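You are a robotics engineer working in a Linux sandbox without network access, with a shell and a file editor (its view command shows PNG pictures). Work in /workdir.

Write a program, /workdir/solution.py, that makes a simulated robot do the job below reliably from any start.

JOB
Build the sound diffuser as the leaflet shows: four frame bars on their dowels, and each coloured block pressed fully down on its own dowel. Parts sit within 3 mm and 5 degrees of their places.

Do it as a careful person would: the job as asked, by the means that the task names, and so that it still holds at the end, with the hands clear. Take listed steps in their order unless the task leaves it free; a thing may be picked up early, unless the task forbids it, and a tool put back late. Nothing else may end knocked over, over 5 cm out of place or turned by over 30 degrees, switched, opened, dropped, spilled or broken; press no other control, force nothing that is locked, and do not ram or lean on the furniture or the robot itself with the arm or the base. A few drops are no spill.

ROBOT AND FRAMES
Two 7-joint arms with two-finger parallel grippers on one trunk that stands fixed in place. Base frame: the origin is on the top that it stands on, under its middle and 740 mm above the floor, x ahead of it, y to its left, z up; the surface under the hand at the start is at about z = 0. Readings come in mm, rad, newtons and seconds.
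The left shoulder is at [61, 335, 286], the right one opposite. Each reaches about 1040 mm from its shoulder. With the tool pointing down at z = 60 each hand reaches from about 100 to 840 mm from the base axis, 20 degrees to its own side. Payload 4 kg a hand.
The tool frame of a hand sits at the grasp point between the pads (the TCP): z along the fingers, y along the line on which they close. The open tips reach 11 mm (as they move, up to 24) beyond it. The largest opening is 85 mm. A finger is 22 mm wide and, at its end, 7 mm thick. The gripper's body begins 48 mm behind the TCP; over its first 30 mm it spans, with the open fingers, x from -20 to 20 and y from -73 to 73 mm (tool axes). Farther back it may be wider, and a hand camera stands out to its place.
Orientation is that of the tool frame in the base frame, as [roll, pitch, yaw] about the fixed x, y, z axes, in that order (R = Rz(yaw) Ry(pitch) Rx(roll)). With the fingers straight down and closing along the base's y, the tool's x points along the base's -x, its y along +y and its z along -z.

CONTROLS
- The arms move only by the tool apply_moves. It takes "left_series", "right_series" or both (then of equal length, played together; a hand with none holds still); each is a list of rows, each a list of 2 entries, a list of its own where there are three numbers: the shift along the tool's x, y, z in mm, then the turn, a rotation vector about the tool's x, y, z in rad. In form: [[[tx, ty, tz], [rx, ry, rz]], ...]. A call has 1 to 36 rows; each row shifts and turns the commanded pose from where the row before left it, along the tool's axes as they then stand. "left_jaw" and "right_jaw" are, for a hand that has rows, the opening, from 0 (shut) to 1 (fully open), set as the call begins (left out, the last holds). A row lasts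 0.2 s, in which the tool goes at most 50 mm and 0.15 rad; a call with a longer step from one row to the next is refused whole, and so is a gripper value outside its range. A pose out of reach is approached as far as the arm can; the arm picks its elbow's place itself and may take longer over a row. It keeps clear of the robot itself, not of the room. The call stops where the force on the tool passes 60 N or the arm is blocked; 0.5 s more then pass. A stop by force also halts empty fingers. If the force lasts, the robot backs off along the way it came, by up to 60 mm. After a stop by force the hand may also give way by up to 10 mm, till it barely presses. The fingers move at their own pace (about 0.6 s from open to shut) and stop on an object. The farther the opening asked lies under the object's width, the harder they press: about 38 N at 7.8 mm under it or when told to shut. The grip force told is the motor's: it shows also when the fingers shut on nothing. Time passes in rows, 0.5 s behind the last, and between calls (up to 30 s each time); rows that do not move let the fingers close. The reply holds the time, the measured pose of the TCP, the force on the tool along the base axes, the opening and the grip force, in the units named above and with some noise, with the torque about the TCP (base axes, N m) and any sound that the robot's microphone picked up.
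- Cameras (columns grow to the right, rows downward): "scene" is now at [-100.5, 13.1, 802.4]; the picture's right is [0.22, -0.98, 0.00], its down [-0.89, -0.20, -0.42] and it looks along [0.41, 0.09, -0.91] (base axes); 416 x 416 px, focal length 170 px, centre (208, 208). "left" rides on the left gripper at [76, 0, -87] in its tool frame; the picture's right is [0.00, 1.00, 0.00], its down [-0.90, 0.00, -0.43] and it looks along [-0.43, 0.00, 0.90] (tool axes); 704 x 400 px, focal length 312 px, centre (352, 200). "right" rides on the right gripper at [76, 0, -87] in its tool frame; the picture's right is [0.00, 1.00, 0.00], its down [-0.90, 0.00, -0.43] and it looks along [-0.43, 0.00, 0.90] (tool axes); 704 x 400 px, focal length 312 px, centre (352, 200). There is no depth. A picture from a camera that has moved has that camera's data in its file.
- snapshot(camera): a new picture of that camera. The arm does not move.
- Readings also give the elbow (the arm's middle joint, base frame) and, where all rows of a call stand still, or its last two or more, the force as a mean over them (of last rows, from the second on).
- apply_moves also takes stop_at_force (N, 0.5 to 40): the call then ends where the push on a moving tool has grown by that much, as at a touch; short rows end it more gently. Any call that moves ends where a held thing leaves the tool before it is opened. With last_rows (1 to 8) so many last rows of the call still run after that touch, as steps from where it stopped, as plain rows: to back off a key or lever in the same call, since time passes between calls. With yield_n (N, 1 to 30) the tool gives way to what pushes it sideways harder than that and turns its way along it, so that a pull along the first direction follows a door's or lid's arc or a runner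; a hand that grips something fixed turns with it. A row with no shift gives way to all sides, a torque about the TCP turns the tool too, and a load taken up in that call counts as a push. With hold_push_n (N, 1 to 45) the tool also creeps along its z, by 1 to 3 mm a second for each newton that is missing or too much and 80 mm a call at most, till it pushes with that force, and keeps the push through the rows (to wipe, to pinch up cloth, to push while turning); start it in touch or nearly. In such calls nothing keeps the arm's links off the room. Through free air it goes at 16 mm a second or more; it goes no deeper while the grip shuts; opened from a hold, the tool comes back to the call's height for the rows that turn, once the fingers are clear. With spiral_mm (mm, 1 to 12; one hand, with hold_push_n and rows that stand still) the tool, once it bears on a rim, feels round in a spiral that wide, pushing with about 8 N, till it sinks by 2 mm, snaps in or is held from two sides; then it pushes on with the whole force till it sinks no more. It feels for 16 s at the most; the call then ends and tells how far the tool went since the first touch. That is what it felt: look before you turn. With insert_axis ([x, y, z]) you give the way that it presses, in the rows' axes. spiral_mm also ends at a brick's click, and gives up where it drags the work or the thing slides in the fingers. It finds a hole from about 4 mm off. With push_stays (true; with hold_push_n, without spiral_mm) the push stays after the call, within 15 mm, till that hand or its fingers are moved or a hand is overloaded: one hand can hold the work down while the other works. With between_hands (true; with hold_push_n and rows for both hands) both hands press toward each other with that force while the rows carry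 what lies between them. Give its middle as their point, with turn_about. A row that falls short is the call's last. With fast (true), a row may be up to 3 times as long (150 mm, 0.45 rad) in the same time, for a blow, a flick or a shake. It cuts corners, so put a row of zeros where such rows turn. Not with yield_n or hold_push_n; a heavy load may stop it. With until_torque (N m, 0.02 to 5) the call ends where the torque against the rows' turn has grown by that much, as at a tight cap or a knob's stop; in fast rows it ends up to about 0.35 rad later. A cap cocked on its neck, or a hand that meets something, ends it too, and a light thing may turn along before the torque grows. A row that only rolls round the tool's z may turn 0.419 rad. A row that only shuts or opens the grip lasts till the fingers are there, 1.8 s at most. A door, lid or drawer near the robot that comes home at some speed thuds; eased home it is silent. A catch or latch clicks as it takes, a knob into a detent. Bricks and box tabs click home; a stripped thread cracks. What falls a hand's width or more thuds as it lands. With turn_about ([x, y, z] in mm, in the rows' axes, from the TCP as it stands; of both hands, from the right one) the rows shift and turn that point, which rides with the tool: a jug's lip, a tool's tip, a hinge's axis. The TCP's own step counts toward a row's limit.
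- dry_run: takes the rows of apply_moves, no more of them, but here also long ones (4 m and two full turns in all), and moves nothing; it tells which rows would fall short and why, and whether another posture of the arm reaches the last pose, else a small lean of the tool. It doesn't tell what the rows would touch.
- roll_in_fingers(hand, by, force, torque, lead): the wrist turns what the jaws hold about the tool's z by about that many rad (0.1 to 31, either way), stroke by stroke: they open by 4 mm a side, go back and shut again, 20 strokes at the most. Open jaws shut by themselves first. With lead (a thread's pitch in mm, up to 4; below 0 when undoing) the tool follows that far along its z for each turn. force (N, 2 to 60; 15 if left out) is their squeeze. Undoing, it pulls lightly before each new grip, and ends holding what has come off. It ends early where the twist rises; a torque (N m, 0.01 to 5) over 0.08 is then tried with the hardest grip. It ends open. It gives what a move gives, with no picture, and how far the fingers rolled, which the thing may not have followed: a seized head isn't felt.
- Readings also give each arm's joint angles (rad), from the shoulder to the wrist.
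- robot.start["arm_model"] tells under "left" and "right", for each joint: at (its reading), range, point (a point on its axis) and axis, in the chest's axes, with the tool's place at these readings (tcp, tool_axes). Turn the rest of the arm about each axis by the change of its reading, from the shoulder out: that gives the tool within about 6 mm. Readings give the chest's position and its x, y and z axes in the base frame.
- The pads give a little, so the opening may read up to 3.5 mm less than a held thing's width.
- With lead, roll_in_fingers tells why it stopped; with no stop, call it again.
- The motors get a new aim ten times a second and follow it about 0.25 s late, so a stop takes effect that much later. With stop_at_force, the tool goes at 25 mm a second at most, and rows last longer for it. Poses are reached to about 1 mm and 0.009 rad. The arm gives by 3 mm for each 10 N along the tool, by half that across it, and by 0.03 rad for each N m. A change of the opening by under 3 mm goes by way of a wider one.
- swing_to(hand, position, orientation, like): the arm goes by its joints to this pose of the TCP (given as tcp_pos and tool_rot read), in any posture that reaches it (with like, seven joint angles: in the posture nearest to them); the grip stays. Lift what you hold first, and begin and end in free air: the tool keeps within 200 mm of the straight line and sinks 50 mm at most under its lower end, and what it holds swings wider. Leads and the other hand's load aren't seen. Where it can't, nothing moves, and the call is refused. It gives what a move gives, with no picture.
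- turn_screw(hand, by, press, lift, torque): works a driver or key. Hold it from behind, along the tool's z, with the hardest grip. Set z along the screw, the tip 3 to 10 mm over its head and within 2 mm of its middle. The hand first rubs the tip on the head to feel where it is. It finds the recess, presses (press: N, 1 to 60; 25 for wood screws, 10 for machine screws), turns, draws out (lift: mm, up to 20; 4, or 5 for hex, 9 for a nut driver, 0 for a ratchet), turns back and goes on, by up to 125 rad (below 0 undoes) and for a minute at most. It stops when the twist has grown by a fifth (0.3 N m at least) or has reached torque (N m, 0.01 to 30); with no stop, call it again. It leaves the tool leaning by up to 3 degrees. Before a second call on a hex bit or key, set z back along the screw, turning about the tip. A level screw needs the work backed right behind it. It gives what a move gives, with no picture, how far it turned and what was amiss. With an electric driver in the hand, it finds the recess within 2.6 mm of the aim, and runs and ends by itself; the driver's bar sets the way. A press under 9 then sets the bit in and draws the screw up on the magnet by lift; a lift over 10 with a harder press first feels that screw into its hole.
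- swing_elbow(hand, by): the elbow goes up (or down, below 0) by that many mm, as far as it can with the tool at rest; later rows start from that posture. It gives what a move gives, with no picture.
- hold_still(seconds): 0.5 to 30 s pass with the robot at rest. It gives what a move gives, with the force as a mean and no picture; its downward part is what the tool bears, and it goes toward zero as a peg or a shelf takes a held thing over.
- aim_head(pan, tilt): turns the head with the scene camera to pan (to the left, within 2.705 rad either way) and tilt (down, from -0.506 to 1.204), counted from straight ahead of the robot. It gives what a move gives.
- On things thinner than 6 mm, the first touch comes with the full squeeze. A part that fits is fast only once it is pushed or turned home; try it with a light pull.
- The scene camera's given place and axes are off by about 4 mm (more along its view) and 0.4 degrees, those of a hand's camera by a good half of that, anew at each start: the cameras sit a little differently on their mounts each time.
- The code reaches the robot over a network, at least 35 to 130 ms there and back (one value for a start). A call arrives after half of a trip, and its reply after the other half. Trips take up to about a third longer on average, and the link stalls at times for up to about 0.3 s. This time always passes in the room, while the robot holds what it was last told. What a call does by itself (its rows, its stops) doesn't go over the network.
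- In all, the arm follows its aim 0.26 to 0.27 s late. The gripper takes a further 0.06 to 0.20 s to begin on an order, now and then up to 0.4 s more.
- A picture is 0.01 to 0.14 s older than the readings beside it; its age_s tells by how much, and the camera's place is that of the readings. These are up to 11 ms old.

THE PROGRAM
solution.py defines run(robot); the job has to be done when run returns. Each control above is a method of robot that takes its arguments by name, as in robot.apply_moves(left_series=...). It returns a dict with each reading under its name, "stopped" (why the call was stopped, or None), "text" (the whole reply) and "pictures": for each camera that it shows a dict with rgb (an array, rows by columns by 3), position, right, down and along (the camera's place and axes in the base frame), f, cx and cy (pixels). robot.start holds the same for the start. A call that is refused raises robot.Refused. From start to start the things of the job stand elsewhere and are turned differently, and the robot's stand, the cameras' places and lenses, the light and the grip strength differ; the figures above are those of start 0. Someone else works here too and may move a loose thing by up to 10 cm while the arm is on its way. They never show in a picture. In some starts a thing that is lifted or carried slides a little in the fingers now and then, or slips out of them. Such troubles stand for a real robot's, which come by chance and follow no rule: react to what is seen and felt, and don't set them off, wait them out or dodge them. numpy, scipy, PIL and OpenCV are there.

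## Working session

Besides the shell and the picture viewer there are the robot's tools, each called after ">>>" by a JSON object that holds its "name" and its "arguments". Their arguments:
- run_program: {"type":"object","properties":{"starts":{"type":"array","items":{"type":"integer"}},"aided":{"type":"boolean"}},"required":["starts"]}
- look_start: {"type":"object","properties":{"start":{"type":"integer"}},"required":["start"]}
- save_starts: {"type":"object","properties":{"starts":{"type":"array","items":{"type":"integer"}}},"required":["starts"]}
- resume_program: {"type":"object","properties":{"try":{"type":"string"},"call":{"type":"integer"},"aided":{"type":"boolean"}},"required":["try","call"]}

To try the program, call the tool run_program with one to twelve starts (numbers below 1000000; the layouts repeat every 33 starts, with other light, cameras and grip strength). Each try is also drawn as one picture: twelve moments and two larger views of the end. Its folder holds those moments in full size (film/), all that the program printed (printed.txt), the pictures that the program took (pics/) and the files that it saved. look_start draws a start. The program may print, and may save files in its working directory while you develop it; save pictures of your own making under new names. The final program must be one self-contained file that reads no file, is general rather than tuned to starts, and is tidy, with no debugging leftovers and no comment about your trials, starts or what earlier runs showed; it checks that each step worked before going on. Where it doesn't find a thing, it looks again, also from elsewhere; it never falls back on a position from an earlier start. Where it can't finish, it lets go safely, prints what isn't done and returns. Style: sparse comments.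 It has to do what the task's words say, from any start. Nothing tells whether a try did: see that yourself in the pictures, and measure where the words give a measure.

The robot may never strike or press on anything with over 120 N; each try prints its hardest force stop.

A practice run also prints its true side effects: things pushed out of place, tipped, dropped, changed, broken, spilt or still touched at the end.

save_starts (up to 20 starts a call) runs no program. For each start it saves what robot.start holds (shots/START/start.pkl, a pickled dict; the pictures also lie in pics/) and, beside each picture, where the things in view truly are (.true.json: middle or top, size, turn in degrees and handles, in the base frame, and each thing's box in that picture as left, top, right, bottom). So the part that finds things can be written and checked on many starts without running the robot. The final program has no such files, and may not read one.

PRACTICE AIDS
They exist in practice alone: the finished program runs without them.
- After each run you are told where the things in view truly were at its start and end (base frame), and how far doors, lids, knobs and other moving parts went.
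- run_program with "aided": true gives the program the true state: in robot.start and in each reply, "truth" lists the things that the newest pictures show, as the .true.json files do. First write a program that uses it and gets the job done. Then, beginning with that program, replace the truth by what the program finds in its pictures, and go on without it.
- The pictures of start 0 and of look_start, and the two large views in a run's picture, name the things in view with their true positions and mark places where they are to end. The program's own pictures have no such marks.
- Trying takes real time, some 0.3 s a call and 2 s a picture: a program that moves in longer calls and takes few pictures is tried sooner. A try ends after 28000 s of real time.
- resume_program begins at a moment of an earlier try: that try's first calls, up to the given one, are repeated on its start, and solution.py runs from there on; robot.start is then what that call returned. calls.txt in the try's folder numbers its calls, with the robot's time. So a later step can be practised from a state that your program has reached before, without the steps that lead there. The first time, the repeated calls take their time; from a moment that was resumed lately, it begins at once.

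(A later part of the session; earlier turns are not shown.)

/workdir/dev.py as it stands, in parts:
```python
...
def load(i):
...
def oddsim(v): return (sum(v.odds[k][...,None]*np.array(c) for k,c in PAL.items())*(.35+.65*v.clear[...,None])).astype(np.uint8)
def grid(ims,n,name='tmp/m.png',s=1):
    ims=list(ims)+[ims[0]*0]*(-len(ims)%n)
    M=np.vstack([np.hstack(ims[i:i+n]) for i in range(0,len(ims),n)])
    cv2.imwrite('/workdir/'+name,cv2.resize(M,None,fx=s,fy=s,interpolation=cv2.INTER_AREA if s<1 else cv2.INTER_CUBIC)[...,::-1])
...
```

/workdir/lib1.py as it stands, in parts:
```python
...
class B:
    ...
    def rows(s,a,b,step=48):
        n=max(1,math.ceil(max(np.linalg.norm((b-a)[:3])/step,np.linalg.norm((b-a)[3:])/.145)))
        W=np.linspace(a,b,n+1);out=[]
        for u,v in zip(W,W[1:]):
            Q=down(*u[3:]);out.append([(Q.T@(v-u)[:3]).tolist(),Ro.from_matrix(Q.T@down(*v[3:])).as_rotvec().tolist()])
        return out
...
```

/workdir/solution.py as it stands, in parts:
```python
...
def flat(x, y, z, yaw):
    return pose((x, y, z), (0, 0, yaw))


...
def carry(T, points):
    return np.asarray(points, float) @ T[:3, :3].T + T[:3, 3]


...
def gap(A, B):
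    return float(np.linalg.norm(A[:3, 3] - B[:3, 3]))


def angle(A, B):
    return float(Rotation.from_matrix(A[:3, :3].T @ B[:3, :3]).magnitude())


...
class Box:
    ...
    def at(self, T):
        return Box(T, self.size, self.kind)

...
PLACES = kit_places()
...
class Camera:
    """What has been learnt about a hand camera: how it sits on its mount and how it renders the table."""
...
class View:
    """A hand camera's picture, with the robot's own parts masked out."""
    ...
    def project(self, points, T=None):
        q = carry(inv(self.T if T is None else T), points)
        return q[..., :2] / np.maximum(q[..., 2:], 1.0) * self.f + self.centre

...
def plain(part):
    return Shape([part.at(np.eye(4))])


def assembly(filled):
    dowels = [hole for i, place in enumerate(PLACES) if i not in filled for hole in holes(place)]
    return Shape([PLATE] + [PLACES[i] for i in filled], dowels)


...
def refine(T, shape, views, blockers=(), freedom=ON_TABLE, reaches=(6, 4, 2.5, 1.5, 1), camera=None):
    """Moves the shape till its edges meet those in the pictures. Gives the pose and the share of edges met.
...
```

>>> {"name": "run_program", "arguments": {"starts": [100,101,102,103,104,105]}}

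```text
start 100: the program ran to its end; ended at 857 s after 522 calls; force stops 0; side effects: none; picture: runs/033_start100/film.png
truly, at the start (base frame, mm): diffuser back board middle [329.0, 220.0, 15.0], turned -85.0 degrees; frame bar middle [322.0, 446.0, 9.0], turned 178.0 degrees; frame bar middle [339.0, -68.0, 9.0], turned 175.0 degrees; frame bar middle [274.0, 503.0, 9.0], turned -180.0 degrees; frame bar middle [307.0, -134.0, 9.0], turned 176.0 degrees; white block middle [187.0, 190.0, 18.0], turned 94.0 degrees; white block middle [487.0, 493.0, 18.0], turned -59.0 degrees; orange block middle [199.0, 16.0, 30.0], turned -18.0 degrees; orange block middle [161.0, 307.0, 30.0], turned 145.0 degrees; orange block middle [466.0, 16.0, 30.0], turned -26.0 degrees; orange block middle [432.0, 383.0, 30.0], turned -101.0 degrees; teal block middle [94.0, 190.0, 43.0], turned -109.0 degrees; teal block middle [195.0, 419.0, 43.0], turned 118.0 degrees; teal block middle [357.0, 69.0, 43.0], turned 51.0 degrees; teal block middle [398.0, 567.0, 43.0], turned 152.0 degrees; black block middle [465.0, -105.0, 55.0], turned -60.0 degrees
truly, at the end (base frame, mm): diffuser back board middle [328.0, 221.0, 15.0], turned -85.0 degrees; frame bar middle [412.0, 238.0, 29.0], turned 95.0 degrees; frame bar middle [345.0, 138.0, 29.0], turned 5.0 degrees; frame bar middle [312.0, 304.0, 29.0], turned -175.0 degrees; frame bar middle [245.0, 205.0, 29.0], turned -85.0 degrees; white block middle [389.0, 170.0, 38.0], turned 5.0 degrees; white block middle [342.0, 279.0, 38.0], turned 95.0 degrees; white block middle [274.0, 197.0, 38.0], turned -175.0 degrees; orange block middle [267.0, 272.0, 50.0], turned -175.0 degrees; orange block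 middle [277.0, 160.0, 50.0], turned 95.0 degrees; orange block middle [311.0, 201.0, 50.0], turned -175.0 degrees; orange block middle [383.0, 245.0, 50.0], turned -175.0 degrees; teal block middle [305.0, 275.0, 63.0], turned 95.0 degrees; teal block middle [315.0, 163.0, 63.0], turned 6.0 degrees; teal block middle [386.0, 207.0, 63.0], turned 95.0 degrees; teal block middle [345.0, 241.0, 63.0], turned 5.0 degrees
All parts are fitted.

start 101: the program ran to its end; ended at 841 s after 517 calls; force stops 0; side effects: none; picture: runs/033_start101/film.png
truly, at the start (base frame, mm): diffuser back board middle [334.0, -22.0, 15.0], turned -95.0 degrees; frame bar middle [299.0, 357.0, 9.0], turned -176.0 degrees; frame bar middle [389.0, -251.0, 9.0], turned -7.0 degrees; frame bar middle [262.0, 302.0, 9.0], turned 179.0 degrees; frame bar middle [369.0, -338.0, 9.0], turned 169.0 degrees; white block middle [363.0, 153.0, 18.0], turned -147.0 degrees; white block middle [496.0, -309.0, 18.0], turned 25.0 degrees; white block middle [136.0, 199.0, 18.0], turned 108.0 degrees; orange block middle [138.0, -209.0, 30.0], turned -135.0 degrees; orange block middle [473.0, 173.0, 30.0], turned 17.0 degrees; orange block middle [98.0, -121.0, 30.0], turned 179.0 degrees; orange block middle [140.0, 124.0, 30.0], turned -46.0 degrees; teal block middle [287.0, -187.0, 43.0], turned -142.0 degrees; teal block middle [210.0, 120.0, 43.0], turned 177.0 degrees; teal block middle [353.0, -187.0, 43.0], turned -153.0 degrees; teal block middle [280.0, 195.0, 43.0], turned 35.0 degrees
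truly, at the end (base frame, mm): diffuser back board middle [335.0, -21.0, 15.0], turned -95.0 degrees; frame bar middle [333.0, 64.0, 29.0], turned 175.0 degrees; frame bar middle [337.0, -106.0, 29.0], turned 175.0 degrees; frame bar middle [250.0, -23.0, 29.0], turned 85.0 degrees; frame bar middle [420.0, -19.0, 29.0], turned 85.0 degrees; white block middle [359.0, 33.0, 38.0], turned 175.0 degrees; white block middle [278.0, -35.0, 38.0], turned -95.0 degrees; white block middle [386.0, -82.0, 38.0], turned -5.0 degrees; orange block middle [284.0, 40.0, 50.0], turned 85.0 degrees; orange block middle [315.0, -38.0, 50.0], turned -95.0 degrees; orange block middle [274.0, -72.0, 50.0], turned 175.0 degrees; orange block middle [393.0, -7.0, 50.0], turned 175.0 degrees; teal block middle [390.0, -44.0, 63.0], turned 85.0 degrees; teal block middle [312.0, -76.0, 63.0], turned 86.0 degrees; teal block middle [321.0, 37.0, 63.0], turned -6.0 degrees; teal block middle [355.0, -4.0, 63.0], turned -95.0 degrees
All parts are fitted.

start 102: the program ran to its end; ended at 1341 s after 764 calls; force stops 0; side effects: none; picture: runs/033_start102/film.png
truly, at the start (base frame, mm): diffuser back board middle [336.0, -112.0, 15.0], turned -89.0 degrees; frame bar middle [325.0, 179.0, 9.0], turned 176.0 degrees; frame bar middle [322.0, -388.0, 9.0], turned 174.0 degrees; frame bar middle [498.0, 198.0, 9.0], turned 50.0 degrees; frame bar middle [361.0, -445.0, 9.0], turned 179.0 degrees; white block middle [115.0, 162.0, 18.0], turned -161.0 degrees; white block middle [132.0, 9.0, 18.0], turned 1.0 degrees; white block middle [159.0, 90.0, 18.0], turned -91.0 degrees; orange block middle [161.0, -394.0, 30.0], turned -42.0 degrees; orange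 block middle [196.0, -39.0, 30.0], turned 82.0 degrees; orange block middle [432.0, -254.0, 30.0], turned 91.0 degrees; orange block middle [322.0, 115.0, 30.0], turned 77.0 degrees; teal block middle [151.0, -128.0, 43.0], turned -70.0 degrees; teal block middle [232.0, 246.0, 43.0], turned -89.0 degrees; teal block middle [350.0, -295.0, 43.0], turned 150.0 degrees; teal block middle [338.0, 246.0, 43.0], turned 24.0 degrees
truly, at the end (base frame, mm): diffuser back board middle [331.0, -109.0, 15.0], turned -89.0 degrees; frame bar middle [341.0, -193.0, 29.0], turned 1.0 degrees; frame bar middle [246.0, -119.0, 29.0], turned -89.0 degrees; frame bar middle [416.0, -98.0, 29.0], turned 91.0 degrees; frame bar middle [321.0, -24.0, 29.0], turned -179.0 degrees; white block middle [349.0, -52.0, 38.0], turned -179.0 degrees; white block middle [275.0, -128.0, 38.0], turned -89.0 degrees; white block middle [388.0, -164.0, 38.0], turned 91.0 degrees; orange block middle [276.0, -166.0, 50.0], turned -179.0 degrees; orange block middle [274.0, -53.0, 50.0], turned 91.0 degrees; orange block middle [387.0, -89.0, 50.0], turned 2.0 degrees; orange block middle [312.0, -128.0, 50.0], turned -89.0 degrees; teal block middle [387.0, -127.0, 63.0], turned -89.0 degrees; teal block middle [311.0, -53.0, 63.0], turned -179.0 degrees; teal block middle [349.0, -90.0, 63.0], turned -179.0 degrees; teal block middle [313.0, -165.0, 63.0], turned -89.0 degrees
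Looking again: the bar part slipped out
Looking again: the white part slipped out
Looking again: the white part did not go onto its dowel
Looking again: the teal part slipped out
Looking again: the black part slipped out
All parts are fitted.

start 103: the program ran to its end; ended at 763 s after 495 calls; force stops 0; side effects: none; picture: runs/033_start103/film.png
truly, at the start (base frame, mm): diffuser back board middle [324.0, 91.0, 15.0], turned -88.0 degrees; frame bar middle [484.0, 421.0, 9.0], turned 119.0 degrees; frame bar middle [291.0, -186.0, 9.0], turned 179.0 degrees; frame bar middle [335.0, 403.0, 9.0], turned 170.0 degrees; frame bar middle [170.0, -136.0, 9.0], turned 93.0 degrees; white block middle [457.0, 281.0, 18.0], turned -69.0 degrees; white block middle [166.0, 25.0, 18.0], turned -28.0 degrees; white block middle [350.0, 475.0, 18.0], turned 104.0 degrees; orange block middle [481.0, -4.0, 30.0], turned -139.0 degrees; orange block middle [477.0, 177.0, 30.0], turned 29.0 degrees; orange block middle [292.0, -50.0, 30.0], turned 171.0 degrees; orange block middle [371.0, 241.0, 30.0], turned -10.0 degrees; teal block middle [280.0, -114.0, 43.0], turned 165.0 degrees; teal block middle [256.0, 247.0, 43.0], turned -10.0 degrees; teal block middle [239.0, -242.0, 43.0], turned -88.0 degrees; teal block middle [349.0, 307.0, 43.0], turned 142.0 degrees
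truly, at the end (base frame, mm): diffuser back board middle [324.0, 92.0, 15.0], turned -89.0 degrees; frame bar middle [313.0, 176.0, 29.0], turned 1.0 degrees; frame bar middle [240.0, 81.0, 29.0], turned 91.0 degrees; frame bar middle [336.0, 7.0, 29.0], turned 1.0 degrees; frame bar middle [408.0, 103.0, 29.0], turned -89.0 degrees; white block middle [382.0, 37.0, 38.0], turned -179.0 degrees; white block middle [341.0, 148.0, 38.0], turned -89.0 degrees; white block middle [268.0, 71.0, 38.0], turned 91.0 degrees; orange block middle [306.0, 72.0, 50.0], turned -179.0 degrees; orange block middle [380.0, 112.0, 50.0], turned -89.0 degrees; orange block middle [266.0, 146.0, 50.0], turned -179.0 degrees; orange block middle [269.0, 34.0, 50.0], turned 1.0 degrees; teal block middle [304.0, 147.0, 63.0], turned 1.0 degrees; teal block middle [307.0, 35.0, 63.0], turned -89.0 degrees; teal block middle [381.0, 74.0, 63.0], turned -89.0 degrees; teal block middle [342.0, 111.0, 63.0], turned -179.0 degrees
All parts are fitted.

start 104: the program ran to its end; ended at 807 s after 507 calls; force stops 0; side effects: none; picture: runs/033_start104/film.png
truly, at the start (base frame, mm): diffuser back board middle [314.0, 88.0, 15.0], turned -91.0 degrees; frame bar middle [305.0, 326.0, 9.0], turned -4.0 degrees; frame bar middle [268.0, -174.0, 9.0], turned -167.0 degrees; frame bar middle [286.0, 437.0, 9.0], turned -179.0 degrees; frame bar middle [285.0, -231.0, 9.0], turned -2.0 degrees; white block middle [89.0, 162.0, 18.0], turned 176.0 degrees; white block middle [451.0, 86.0, 18.0], turned 116.0 degrees; white block middle [419.0, 258.0, 18.0], turned 172.0 degrees; orange block middle [162.0, 114.0, 30.0], turned -153.0 degrees; orange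 block middle [174.0, 358.0, 30.0], turned 0.0 degrees; orange block middle [452.0, -3.0, 30.0], turned -169.0 degrees; orange block middle [346.0, 243.0, 30.0], turned -141.0 degrees; teal block middle [320.0, -49.0, 43.0], turned 31.0 degrees; teal block middle [478.0, 400.0, 43.0], turned 100.0 degrees; teal block middle [203.0, -83.0, 43.0], turned -122.0 degrees; teal block middle [277.0, 252.0, 43.0], turned -88.0 degrees
truly, at the end (base frame, mm): diffuser back board middle [314.0, 88.0, 15.0], turned -91.0 degrees; frame bar middle [323.0, 3.0, 29.0], turned -1.0 degrees; frame bar middle [230.0, 81.0, 29.0], turned -91.0 degrees; frame bar middle [399.0, 96.0, 29.0], turned -90.0 degrees; frame bar middle [307.0, 173.0, 29.0], turned -1.0 degrees; white block middle [370.0, 31.0, 38.0], turned 89.0 degrees; white block middle [334.0, 144.0, 38.0], turned -1.0 degrees; white block middle [258.0, 70.0, 38.0], turned 179.0 degrees; orange block middle [259.0, 145.0, 50.0], turned 89.0 degrees; orange block middle [258.0, 33.0, 50.0], turned -91.0 degrees; orange block middle [295.0, 70.0, 50.0], turned 179.0 degrees; orange block middle [371.0, 106.0, 50.0], turned 179.0 degrees; teal block middle [370.0, 69.0, 63.0], turned -1.0 degrees; teal block middle [296.0, 145.0, 63.0], turned 0.0 degrees; teal block middle [333.0, 107.0, 63.0], turned -91.0 degrees; teal block middle [295.0, 32.0, 63.0], turned 180.0 degrees
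All parts are fitted.

start 105: the program ran to its end; ended at 757 s after 506 calls; force stops 0; side effects: none; picture: runs/033_start105/film.png
truly, at the start (base frame, mm): diffuser back board middle [325.0, 190.0, 15.0], turned -90.0 degrees; frame bar middle [251.0, 478.0, 9.0], turned -176.0 degrees; frame bar middle [280.0, -86.0, 9.0], turned 175.0 degrees; frame bar middle [463.0, 526.0, 9.0], turned -28.0 degrees; frame bar middle [408.0, -145.0, 9.0], turned 174.0 degrees; white block middle [461.0, 306.0, 18.0], turned 157.0 degrees; white block middle [148.0, 64.0, 18.0], turned -124.0 degrees; white block middle [159.0, 321.0, 18.0], turned 178.0 degrees; orange block middle [159.0, 180.0, 30.0], turned 135.0 degrees; orange block middle [456.0, 374.0, 30.0], turned -99.0 degrees; orange block middle [130.0, 258.0, 30.0], turned 35.0 degrees; orange block middle [295.0, 400.0, 30.0], turned -94.0 degrees; teal block middle [466.0, 195.0, 43.0], turned -61.0 degrees; teal block middle [257.0, 342.0, 43.0], turned 106.0 degrees; teal block middle [365.0, 0.0, 43.0], turned -110.0 degrees; teal block middle [368.0, 385.0, 43.0], turned 93.0 degrees
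truly, at the end (base frame, mm): diffuser back board middle [325.0, 190.0, 15.0], turned -90.0 degrees; frame bar middle [316.0, 275.0, 29.0], turned -180.0 degrees; frame bar middle [335.0, 106.0, 29.0], turned 0.0 degrees; frame bar middle [410.0, 201.0, 29.0], turned -89.0 degrees; frame bar middle [241.0, 181.0, 29.0], turned -90.0 degrees; white block middle [269.0, 171.0, 38.0], turned 90.0 degrees; white block middle [344.0, 247.0, 38.0], turned -179.0 degrees; white block middle [382.0, 135.0, 38.0], turned 90.0 degrees; orange block middle [382.0, 210.0, 50.0], turned 0.0 degrees; orange block middle [270.0, 134.0, 50.0], turned -90.0 degrees; orange block middle [307.0, 172.0, 50.0], turned -90.0 degrees; orange block middle [269.0, 246.0, 50.0], turned -90.0 degrees; teal block middle [382.0, 172.0, 63.0], turned -90.0 degrees; teal block middle [307.0, 134.0, 63.0], turned 0.0 degrees; teal block middle [306.0, 247.0, 63.0], turned -90.0 degrees; teal block middle [344.0, 209.0, 63.0], turned 1.0 degrees
All parts are fitted.
```

```bash
cd /workdir; ls runs/033_start100/pics | tail -4; cat > chk.py <<'EOF'
import sys,numpy as np,math
from solution import PLACES,flat,carry,yaw_of
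def check(name,line):
    v=[[float(x) for x in p.split()] for p in line.split(';')]
    bx,by,byaw=v[0];best=None
    for k in range(4):
        B=flat(bx,by,0,math.radians(byaw+90*k));rows=[];used=[]
        for x,y,z,a in v[1:]:
            d=[np.linalg.norm(carry(B,p.middle)-(x,y,z)) for p in PLACES];i=int(np.argmin(d));used.append(i)
            rows.append((d[i],abs((a-byaw+45)%90-45)))
        r=np.max(rows,0)
        if best is None or r[0]<best[0][0]:best=(r,len(set(used)),k)
    print(name,'worst mm %.1f deg %.0f'%tuple(best[0]),'distinct places',best[1],'turn',best[2])
for l in sys.stdin:
    if l.strip():check(*l.strip().split(':'))
EOF
python chk.py <<'EOF'
100:328 221 -85;412 238 29 95;345 138 29 5;312 304 29 -175;245 205 29 -85;389 170 38 5;342 279 38 95;274 197 38 -175;267 272 50 -175;277 160 50 95;311 201 50 -175;383 245 50 -175;305 275 63 95;315 163 63 6;386 207 63 95;345 241 63 5
101:335 -21 -95;333 64 29 175;337 -106 29 175;250 -23 29 85;420 -19 29 85;359 33 38 175;278 -35 38 -95;386 -82 38 -5;284 40 50 85;315 -38 50 -95;274 -72 50 175;393 -7 50 175;390 -44 63 85;312 -76 63 86;321 37 63 -6;355 -4 63 -95
102:331 -109 -89;341 -193 29 1;246 -119 29 -89;416 -98 29 91;321 -24 29 -179;349 -52 38 -179;275 -128 38 -89;388 -164 38 91;276 -166 50 -179;274 -53 50 91;387 -89 50 2;312 -128 50 -89;387 -127 63 -89;311 -53 63 -179;349 -90 63 -179;313 -165 63 -89
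103:324 92 -89;313 176 29 1;240 81 29 91;336 7 29 1;408 103 29 -89;382 37 38 -179;341 148 38 -89;268 71 38 91;306 72 50 -179;380 112 50 -89;266 146 50 -179;269 34 50 1;304 147 63 1;307 35 63 -89;381 74 63 -89;342 111 63 -179
104:314 88 -91;323 3 29 -1;230 81 29 -91;399 96 29 -90;307 173 29 -1;370 31 38 89;334 144 38 -1;258 70 38 179;259 145 50 89;258 33 50 -91;295 70 50 179;371 106 50 179;370 69 63 -1;296 145 63 0;333 107 63 -91;295 32 63 180
105:325 190 -90;316 275 29 -180;335 106 29 0;410 201 29 -89;241 181 29 -90;269 171 38 90;344 247 38 -179;382 135 38 90;382 210 50 0;270 134 50 -90;307 172 50 -90;269 246 50 -90;382 172 63 -90;307 134 63 0;306 247 63 -90;344 209 63 1
EOF
ls runs/033_start100/pics/*.json | tail -1 | xargs cat | head -c 700
```

```text
569_left.json
569_left.png
571_left.json
571_left.png
100 worst mm 1.0 deg 1 distinct places 15 turn 0
101 worst mm 1.0 deg 1 distinct places 15 turn 0
102 worst mm 1.0 deg 1 distinct places 15 turn 0
103 worst mm 1.7 deg 0 distinct places 15 turn 0
104 worst mm 1.5 deg 1 distinct places 15 turn 0
105 worst mm 2.0 deg 1 distinct places 15 turn 0
{"position": [347.4, 292.5, 317.5], "right": [0.9665, -0.2565, 0.0021], "down": [-0.2328, -0.8738, 0.4269], "along": [-0.1077, -0.4132, -0.9043], "f": 312.4, "cx": 352.0, "cy": 200.0, "age_s": 0.04}
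```

```bash
cd /workdir && cat > chkb.py <<'EOF'
# chkb.py RUNPREFIX start:x,y,yaw ...: measures the black blocks in the last pictures and draws them
import sys,glob,json,math,cv2,numpy as np
from solution import *
ims=[]
for a in sys.argv[2:]:
    s,b=a.split(':');x,y,yaw=map(float,b.split(','));d=glob.glob(f'runs/{sys.argv[1]}*_start{s}')[-1]
    F=sorted(glob.glob(d+'/pics/*.png'),key=lambda f:int(f.split('/')[-1].split('_')[0]))[-3:]
    cam=Camera(F[0].split('_')[-1][:-4]);V=[]
    for f in F:
        j=json.load(open(f[:-4]+'.json'));j['rgb']=cv2.imread(f)[...,::-1];V.append(View(j,cam,85,[]))
    B=flat(x,y,0,math.radians(yaw));B,sup,_=refine(B,assembly(list(range(15))),V,reaches=(4,2.9,2,1.5,1),camera=cam)
    out=[]
    for i in (15,16,17):
        p=PLACES[i].at(B@PLACES[i].T);bl=[q.at(B@q.T) for k,q in enumerate(PLACES) if k!=i]
        T,su,n=refine(p.T,plain(p),V,bl,(2,2,4,0.002,0.002,0.05),(4,3,2,1.2,1))
        out.append('%.1fmm %.0fdeg (%.2f)'%(gap(T,p.T),math.degrees(angle(T,p.T)),su))
    print(s,'board support %.2f'%sup,*out)
    v=max(V,key=lambda v:-np.linalg.norm(v.project(B[:3,3]+(0,0,60))-(352,170)));c=v.project(B[:3,3]+(0,0,60)).astype(int);c=np.clip(c,170,(704-170,400-170))
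    im=v.rgb[c[1]-170:c[1]+170,c[0]-170:c[0]+170].copy();cv2.putText(im,s,(5,22),0,.7,(255,255,0),2);ims.append(im)
ims+=[ims[0]*0]*(-len(ims)%3)
cv2.imwrite('tmp/m.png',np.vstack([np.hstack(ims[i:i+3]) for i in range(0,len(ims),3)])[...,::-1])
EOF
python chkb.py 033 100:328,221,-85 101:335,-21,-95 102:331,-109,-89 103:324,92,-89 104:314,88,-91 105:325,190,-90
```

```text
100 board support 0.75 0.8mm 0deg (0.99) 0.4mm 0deg (0.96) 0.7mm 1deg (0.89)
101 board support 0.73 0.2mm 0deg (0.99) 0.3mm 0deg (0.99) 0.2mm 0deg (0.99)
102 board support 0.75 0.2mm 0deg (1.00) 0.5mm 0deg (0.98) 0.5mm 1deg (0.98)
103 board support 0.67 1.5mm 0deg (0.92) 0.8mm 0deg (0.92) 0.7mm 0deg (0.87)
104 board support 0.67 0.4mm 0deg (0.90) 0.3mm 1deg (0.94) 0.7mm 0deg (0.90)
105 board support 0.72 0.3mm 0deg (0.95) 0.4mm 0deg (0.97) 0.3mm 1deg (0.93)
```

View /workdir/tmp/m.png

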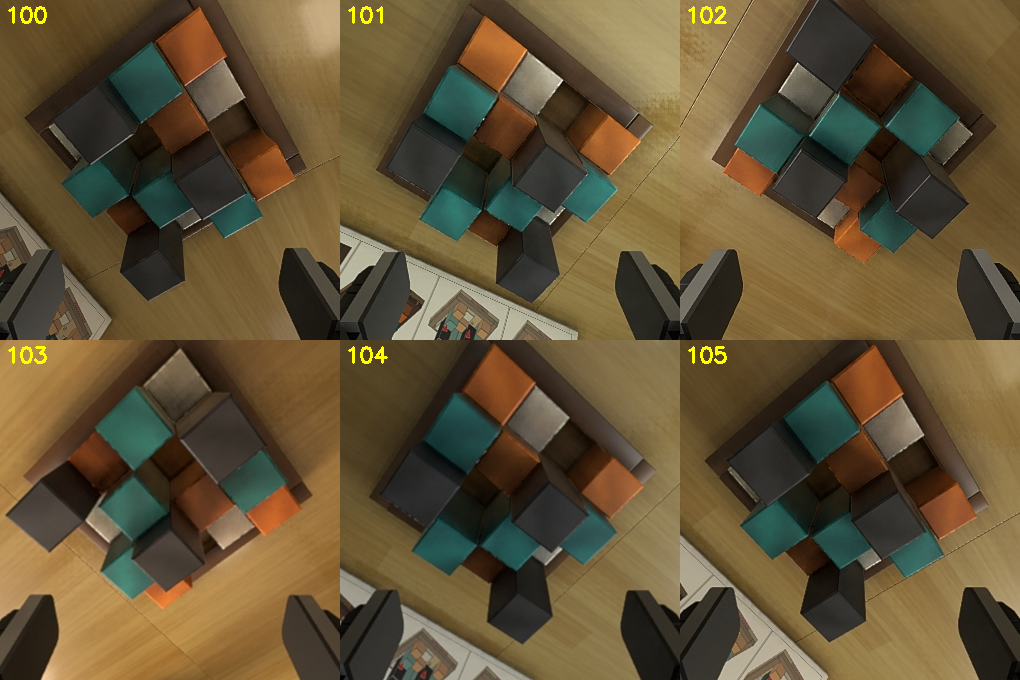

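>>> {"name": "run_program", "arguments": {"starts": [106,107,108,109,110,111]}}

```text
start 106: the program ran to its end; ended at 1612 s after 845 calls; force stops 0; side effects: none; picture: runs/034_start106/film.png
truly, at the start (base frame, mm): diffuser back board middle [325.0, 90.0, 15.0], turned -90.0 degrees; frame bar middle [347.0, 362.0, 9.0], turned -177.0 degrees; frame bar middle [135.0, -111.0, 9.0], turned 60.0 degrees; frame bar middle [419.0, 438.0, 9.0], turned 20.0 degrees; frame bar middle [300.0, -183.0, 9.0], turned -3.0 degrees; white block middle [240.0, 229.0, 18.0], turned -153.0 degrees; white block middle [170.0, 36.0, 18.0], turned 102.0 degrees; white block middle [53.0, 200.0, 18.0], turned 8.0 degrees; orange block middle [167.0, 179.0, 30.0], turned 148.0 degrees; orange block middle [196.0, 379.0, 30.0], turned 168.0 degrees; orange block middle [447.0, -86.0, 30.0], turned 145.0 degrees; orange block middle [336.0, 310.0, 30.0], turned -173.0 degrees; teal block middle [354.0, -105.0, 43.0], turned 143.0 degrees; teal block middle [412.0, 256.0, 43.0], turned -160.0 degrees; teal block middle [571.0, -178.0, 43.0], turned -19.0 degrees; teal block middle [466.0, 171.0, 43.0], turned -59.0 degrees
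truly, at the end (base frame, mm): diffuser back board middle [324.0, 91.0, 15.0], turned -91.0 degrees; frame bar middle [332.0, 7.0, 29.0], turned 179.0 degrees; frame bar middle [316.0, 175.0, 29.0], turned -1.0 degrees; frame bar middle [239.0, 83.0, 29.0], turned -91.0 degrees; frame bar middle [409.0, 99.0, 29.0], turned -91.0 degrees; white block middle [267.0, 73.0, 38.0], turned 89.0 degrees; white block middle [379.0, 34.0, 38.0], turned -91.0 degrees; orange block middle [305.0, 72.0, 50.0], turned -1.0 degrees; orange block middle [267.0, 35.0, 50.0], turned 89.0 degrees; orange block middle [269.0, 148.0, 50.0], turned 89.0 degrees; teal block middle [306.0, 147.0, 63.0], turned 179.0 degrees; teal block middle [343.0, 109.0, 63.0], turned 90.0 degrees; teal block middle [304.0, 35.0, 63.0], turned 179.0 degrees; teal block middle [380.0, 71.0, 63.0], turned -91.0 degrees; black block middle [381.0, 146.0, 75.0], turned -91.0 degrees; black block middle [305.0, 110.0, 75.0], turned -1.0 degrees
Looking again: the orange part slipped out
Looking again: a part does not sit
Looking again: the orange part is not where it was
Looking again: the orange part is not where it was
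Looking again: the orange part slipped out
Looking again: the orange part slipped out
Looking again: the orange part slipped out
Looking again: the orange part slipped out
All parts are fitted.

start 107: the program ran to its end; ended at 824 s after 517 calls; force stops 0; side effects: none; picture: runs/034_start107/film.png
truly, at the start (base frame, mm): diffuser back board middle [333.0, 107.0, 15.0], turned -91.0 degrees; frame bar middle [390.0, 322.0, 9.0], turned -174.0 degrees; frame bar middle [304.0, -173.0, 9.0], turned -178.0 degrees; frame bar middle [373.0, 436.0, 9.0], turned 163.0 degrees; frame bar middle [344.0, -234.0, 9.0], turned 9.0 degrees; white block middle [126.0, 255.0, 18.0], turned 9.0 degrees; white block middle [471.0, -164.0, 18.0], turned 108.0 degrees; white block middle [476.0, 190.0, 18.0], turned 141.0 degrees; orange block middle [91.0, 126.0, 30.0], turned 34.0 degrees; orange block middle [187.0, 247.0, 30.0], turned -76.0 degrees; orange block middle [332.0, -56.0, 30.0], turned 44.0 degrees; orange block middle [161.0, 175.0, 30.0], turned -132.0 degrees; teal block middle [113.0, -145.0, 43.0], turned 114.0 degrees; teal block middle [352.0, 252.0, 43.0], turned 97.0 degrees; teal block middle [188.0, -115.0, 43.0], turned 15.0 degrees; teal block middle [255.0, 292.0, 43.0], turned 158.0 degrees
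truly, at the end (base frame, mm): diffuser back board middle [333.0, 107.0, 15.0], turned -91.0 degrees; frame bar middle [341.0, 22.0, 29.0], turned 179.0 degrees; frame bar middle [326.0, 192.0, 29.0], turned -1.0 degrees; frame bar middle [418.0, 116.0, 29.0], turned 89.0 degrees; frame bar middle [249.0, 99.0, 29.0], turned 89.0 degrees; white block middle [389.0, 50.0, 38.0], turned -91.0 degrees; white block middle [353.0, 163.0, 38.0], turned -91.0 degrees; white block middle [277.0, 89.0, 38.0], turned 89.0 degrees; orange block middle [276.0, 52.0, 50.0], turned -1.0 degrees; orange block middle [314.0, 89.0, 50.0], turned -90.0 degrees; orange block middle [390.0, 125.0, 50.0], turned -1.0 degrees; orange block middle [278.0, 164.0, 50.0], turned 90.0 degrees; teal block middle [352.0, 126.0, 63.0], turned 180.0 degrees; teal block middle [315.0, 164.0, 63.0], turned -1.0 degrees; teal block middle [389.0, 88.0, 63.0], turned -1.0 degrees; teal block middle [314.0, 51.0, 63.0], turned 89.0 degrees
All parts are fitted.

start 108: the program ran to its end; ended at 854 s after 534 calls; force stops 0; side effects: none; picture: runs/034_start108/film.png
truly, at the start (base frame, mm): diffuser back board middle [325.0, 190.0, 15.0], turned -90.0 degrees; frame bar middle [334.0, 453.0, 9.0], turned 177.0 degrees; frame bar middle [315.0, -62.0, 9.0], turned 162.0 degrees; frame bar middle [337.0, 536.0, 9.0], turned 6.0 degrees; frame bar middle [337.0, -137.0, 9.0], turned 172.0 degrees; white block middle [148.0, -108.0, 18.0], turned 125.0 degrees; white block middle [269.0, 367.0, 18.0], turned 41.0 degrees; orange block middle [427.0, 55.0, 30.0], turned 142.0 degrees; orange block middle [193.0, 345.0, 30.0], turned 22.0 degrees; orange block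 middle [102.0, 101.0, 30.0], turned 72.0 degrees; teal block middle [167.0, 209.0, 43.0], turned 173.0 degrees; teal block middle [450.0, 391.0, 43.0], turned -27.0 degrees; teal block middle [285.0, 17.0, 43.0], turned 122.0 degrees; teal block middle [469.0, 313.0, 43.0], turned -18.0 degrees; black block middle [517.0, -118.0, 55.0], turned 1.0 degrees; black block middle [343.0, 368.0, 55.0], turned -33.0 degrees
truly, at the end (base frame, mm): diffuser back board middle [325.0, 190.0, 15.0], turned -91.0 degrees; frame bar middle [317.0, 275.0, 29.0], turned 179.0 degrees; frame bar middle [333.0, 105.0, 29.0], turned -1.0 degrees; frame bar middle [410.0, 198.0, 29.0], turned -91.0 degrees; frame bar middle [241.0, 182.0, 29.0], turned -91.0 degrees; white block middle [269.0, 172.0, 38.0], turned -91.0 degrees; white block middle [345.0, 246.0, 38.0], turned 88.0 degrees; white block middle [381.0, 133.0, 38.0], turned -1.0 degrees; orange block middle [382.0, 208.0, 50.0], turned -1.0 degrees; orange block middle [270.0, 247.0, 50.0], turned -91.0 degrees; orange block middle [306.0, 172.0, 50.0], turned -91.0 degrees; orange block middle [268.0, 134.0, 50.0], turned 179.0 degrees; teal block middle [306.0, 134.0, 63.0], turned 89.0 degrees; teal block middle [344.0, 209.0, 63.0], turned -1.0 degrees; teal block middle [307.0, 247.0, 63.0], turned 179.0 degrees; teal block middle [381.0, 171.0, 63.0], turned 179.0 degrees
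Looking again: the bar part slipped out
All parts are fitted.

start 109: the program ran to its end; ended at 1033 s after 615 calls; force stops 0; side effects: none; picture: runs/034_start109/film.png
truly, at the start (base frame, mm): diffuser back board middle [332.0, 169.0, 15.0], turned -86.0 degrees; frame bar middle [373.0, 392.0, 9.0], turned 180.0 degrees; frame bar middle [335.0, -160.0, 9.0], turned 12.0 degrees; frame bar middle [159.0, 462.0, 9.0], turned 171.0 degrees; frame bar middle [165.0, -173.0, 9.0], turned 95.0 degrees; white block middle [258.0, 318.0, 18.0], turned 94.0 degrees; white block middle [249.0, 25.0, 18.0], turned -135.0 degrees; white block middle [353.0, 470.0, 18.0], turned -90.0 degrees; orange block middle [178.0, 60.0, 30.0], turned 112.0 degrees; orange block middle [431.0, 310.0, 30.0], turned 43.0 degrees; orange block middle [140.0, 170.0, 30.0], turned 33.0 degrees; orange block middle [160.0, 353.0, 30.0], turned 4.0 degrees; teal block middle [383.0, -10.0, 43.0], turned -150.0 degrees; teal block middle [318.0, 307.0, 43.0], turned 15.0 degrees; teal block middle [473.0, -66.0, 43.0], turned -14.0 degrees; teal block middle [456.0, 514.0, 43.0], turned 23.0 degrees
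truly, at the end (base frame, mm): diffuser back board middle [331.0, 168.0, 15.0], turned -86.0 degrees; frame bar middle [346.0, 84.0, 29.0], turned -176.0 degrees; frame bar middle [247.0, 153.0, 29.0], turned 94.0 degrees; frame bar middle [415.0, 183.0, 29.0], turned 94.0 degrees; frame bar middle [316.0, 251.0, 29.0], turned -176.0 degrees; white block middle [391.0, 115.0, 38.0], turned 4.0 degrees; white block middle [346.0, 225.0, 38.0], turned -176.0 degrees; white block middle [276.0, 145.0, 38.0], turned -175.0 degrees; orange block middle [386.0, 190.0, 50.0], turned 5.0 degrees; orange block middle [271.0, 220.0, 50.0], turned 94.0 degrees; orange block middle [314.0, 148.0, 50.0], turned -86.0 degrees; orange block middle [279.0, 108.0, 50.0], turned -86.0 degrees; teal block middle [389.0, 153.0, 63.0], turned 94.0 degrees; teal block middle [316.0, 110.0, 63.0], turned -86.0 degrees; teal block middle [349.0, 188.0, 63.0], turned 94.0 degrees; teal block middle [309.0, 223.0, 63.0], turned -87.0 degrees
Looking again: the bar part did not go onto its dowel
Looking again: the orange part is not where it was
All parts are fitted.

start 110: the program ran to its end; ended at 904 s after 541 calls; force stops 0; side effects: none; picture: runs/034_start110/film.png
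truly, at the start (base frame, mm): diffuser back board middle [325.0, -10.0, 15.0], turned -90.0 degrees; frame bar middle [367.0, 266.0, 9.0], turned 172.0 degrees; frame bar middle [185.0, -310.0, 9.0], turned -80.0 degrees; frame bar middle [347.0, 348.0, 9.0], turned -177.0 degrees; frame bar middle [357.0, -351.0, 9.0], turned -179.0 degrees; white block middle [106.0, 182.0, 18.0], turned -106.0 degrees; white block middle [126.0, -51.0, 18.0], turned -153.0 degrees; white block middle [186.0, 235.0, 18.0], turned -151.0 degrees; orange block middle [470.0, 36.0, 30.0], turned -177.0 degrees; orange block middle [167.0, 112.0, 30.0], turned 117.0 degrees; orange block middle [465.0, -198.0, 30.0], turned 97.0 degrees; orange block middle [455.0, 152.0, 30.0], turned 15.0 degrees; teal block middle [384.0, -271.0, 43.0], turned 42.0 degrees; teal block middle [491.0, 297.0, 43.0], turned 148.0 degrees; teal block middle [142.0, -143.0, 43.0], turned 129.0 degrees; teal block middle [309.0, 200.0, 43.0], turned 63.0 degrees
truly, at the end (base frame, mm): diffuser back board middle [325.0, -8.0, 15.0], turned -90.0 degrees; frame bar middle [241.0, -16.0, 29.0], turned 90.0 degrees; frame bar middle [334.0, -93.0, 29.0], turned 0.0 degrees; frame bar middle [316.0, 77.0, 29.0], turned 180.0 degrees; frame bar middle [409.0, 1.0, 29.0], turned -90.0 degrees; white block middle [269.0, -27.0, 38.0], turned 90.0 degrees; white block middle [344.0, 48.0, 38.0], turned 179.0 degrees; white block middle [381.0, -65.0, 38.0], turned 179.0 degrees; orange block middle [269.0, 48.0, 50.0], turned 90.0 degrees; orange block middle [306.0, -27.0, 50.0], turned -1.0 degrees; orange block middle [381.0, 10.0, 50.0], turned -1.0 degrees; orange block middle [268.0, -64.0, 50.0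], turned -90.0 degrees; teal block middle [307.0, 48.0, 63.0], turned -90.0 degrees; teal block middle [306.0, -64.0, 63.0], turned 89.0 degrees; teal block middle [344.0, 10.0, 63.0], turned -1.0 degrees; teal block middle [381.0, -27.0, 63.0], turned 0.0 degrees
Looking again: the white part is not where it was
All parts are fitted.

start 111: the program ran to its end; ended at 927 s after 550 calls; force stops 0; side effects: none; picture: runs/034_start111/film.png
truly, at the start (base frame, mm): diffuser back board middle [286.0, 172.0, 15.0], turned 178.0 degrees; frame bar middle [313.0, 484.0, 9.0], turned -172.0 degrees; frame bar middle [337.0, -88.0, 9.0], turned -178.0 degrees; frame bar middle [339.0, 550.0, 9.0], turned 169.0 degrees; frame bar middle [310.0, -141.0, 9.0], turned 174.0 degrees; white block middle [231.0, 364.0, 18.0], turned 5.0 degrees; white block middle [434.0, 220.0, 18.0], turned 87.0 degrees; orange block middle [364.0, 30.0, 30.0], turned -55.0 degrees; orange block middle [413.0, 411.0, 30.0], turned -51.0 degrees; orange block middle [116.0, -11.0, 30.0], turned 21.0 degrees; orange block middle [361.0, 319.0, 30.0], turned 55.0 degrees; teal block middle [136.0, 121.0, 43.0], turned -121.0 degrees; teal block middle [449.0, 479.0, 43.0], turned -109.0 degrees; teal block middle [448.0, 30.0, 43.0], turned 136.0 degrees; teal block middle [432.0, 278.0, 43.0], turned 5.0 degrees; black block middle [434.0, 135.0, 55.0], turned 28.0 degrees
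truly, at the end (base frame, mm): diffuser back board middle [287.0, 171.0, 15.0], turned 179.0 degrees; frame bar middle [371.0, 178.0, 29.0], turned -91.0 degrees; frame bar middle [279.0, 255.0, 29.0], turned 178.0 degrees; frame bar middle [202.0, 164.0, 29.0], turned -91.0 degrees; frame bar middle [294.0, 86.0, 29.0], turned -1.0 degrees; white block middle [269.0, 227.0, 38.0], turned -1.0 degrees; white block middle [342.0, 151.0, 38.0], turned -1.0 degrees; white block middle [229.0, 116.0, 38.0], turned 89.0 degrees; orange block middle [304.0, 114.0, 50.0], turned 89.0 degrees; orange block middle [268.0, 190.0, 50.0], turned 179.0 degrees; orange block middle [232.0, 228.0, 50.0], turned 178.0 degrees; orange block middle [344.0, 225.0, 50.0], turned -2.0 degrees; teal block middle [343.0, 188.0, 63.0], turned 178.0 degrees; teal block middle [231.0, 191.0, 63.0], turned 88.0 degrees; teal block middle [267.0, 115.0, 63.0], turned -1.0 degrees; teal block middle [305.0, 151.0, 63.0], turned 179.0 degrees
Looking again: the fingers met something on the way down
All parts are fitted.
```

```bash
cd /workdir; md5sum solution.py; python chk.py <<'EOF'
106:324 91 -91;332 7 29 179;316 175 29 -1;239 83 29 -91;409 99 29 -91;267 73 38 89;379 34 38 -91;305 72 50 -1;267 35 50 89;269 148 50 89;306 147 63 179;343 109 63 90;304 35 63 179;380 71 63 -91;381 146 75 -91;305 110 75 -1
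107:333 107 -91;341 22 29 179;326 192 29 -1;418 116 29 89;249 99 29 89;389 50 38 -91;353 163 38 -91;277 89 38 89;276 52 50 -1;314 89 50 -90;390 125 50 -1;278 164 50 90;352 126 63 180;315 164 63 -1;389 88 63 -1;314 51 63 89
108:325 190 -91;317 275 29 179;333 105 29 -1;410 198 29 -91;241 182 29 -91;269 172 38 -91;345 246 38 88;381 133 38 -1;382 208 50 -1;270 247 50 -91;306 172 50 -91;268 134 50 179;306 134 63 89;344 209 63 -1;307 247 63 179;381 171 63 179
109:331 168 -86;346 84 29 -176;247 153 29 94;415 183 29 94;316 251 29 -176;391 115 38 4;346 225 38 -176;276 145 38 -175;386 190 50 5;271 220 50 94;314 148 50 -86;279 108 50 -86;389 153 63 94;316 110 63 -86;349 188 63 94;309 223 63 -87
110:325 -8 -90;241 -16 29 90;334 -93 29 0;316 77 29 180;409 1 29 -90;269 -27 38 90;344 48 38 179;381 -65 38 179;269 48 50 90;306 -27 50 -1;381 10 50 -1;268 -64 50 -90;307 48 63 -90;306 -64 63 89;344 10 63 -1;381 -27 63 0
111:287 171 179;371 178 29 -91;279 255 29 178;202 164 29 -91;294 86 29 -1;269 227 38 -1;342 151 38 -1;229 116 38 89;304 114 50 89;268 190 50 179;232 228 50 178;344 225 50 -2;343 188 63 178;231 191 63 88;267 115 63 -1;305 151 63 179
EOF
python chkb.py 034 106:324,91,-91 107:333,107,-91 108:325,190,-91 109:331,168,-86 110:325,-8,-90 111:287,171,179; ls runs/034_start106/pics/*.png | wc -l
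```

```text
bc01ef1844a485613ff0b61b3d077392  solution.py
106 worst mm 0.9 deg 1 distinct places 15 turn 0
107 worst mm 1.5 deg 1 distinct places 15 turn 0
108 worst mm 1.0 deg 1 distinct places 15 turn 0
109 worst mm 1.1 deg 1 distinct places 15 turn 0
110 worst mm 1.1 deg 1 distinct places 15 turn 0
111 worst mm 1.2 deg 1 distinct places 15 turn 0
106 board support 0.70 0.8mm 1deg (0.95) 0.3mm 0deg (0.96) 0.5mm 0deg (0.94)
107 board support 0.71 0.3mm 0deg (0.97) 0.4mm 0deg (0.96) 1.2mm 0deg (0.88)
108 board support 0.73 0.4mm 0deg (0.98) 0.4mm 0deg (0.99) 0.5mm 1deg (0.92)
109 board support 0.71 0.7mm 0deg (0.99) 0.3mm 0deg (0.98) 0.4mm 0deg (0.87)
110 board support 0.71 0.3mm 1deg (0.93) 0.4mm 1deg (0.94) 0.9mm 0deg (0.91)
111 board support 0.71 0.2mm 0deg (0.94) 0.3mm 0deg (0.89) 0.2mm 0deg (0.83)
185
```

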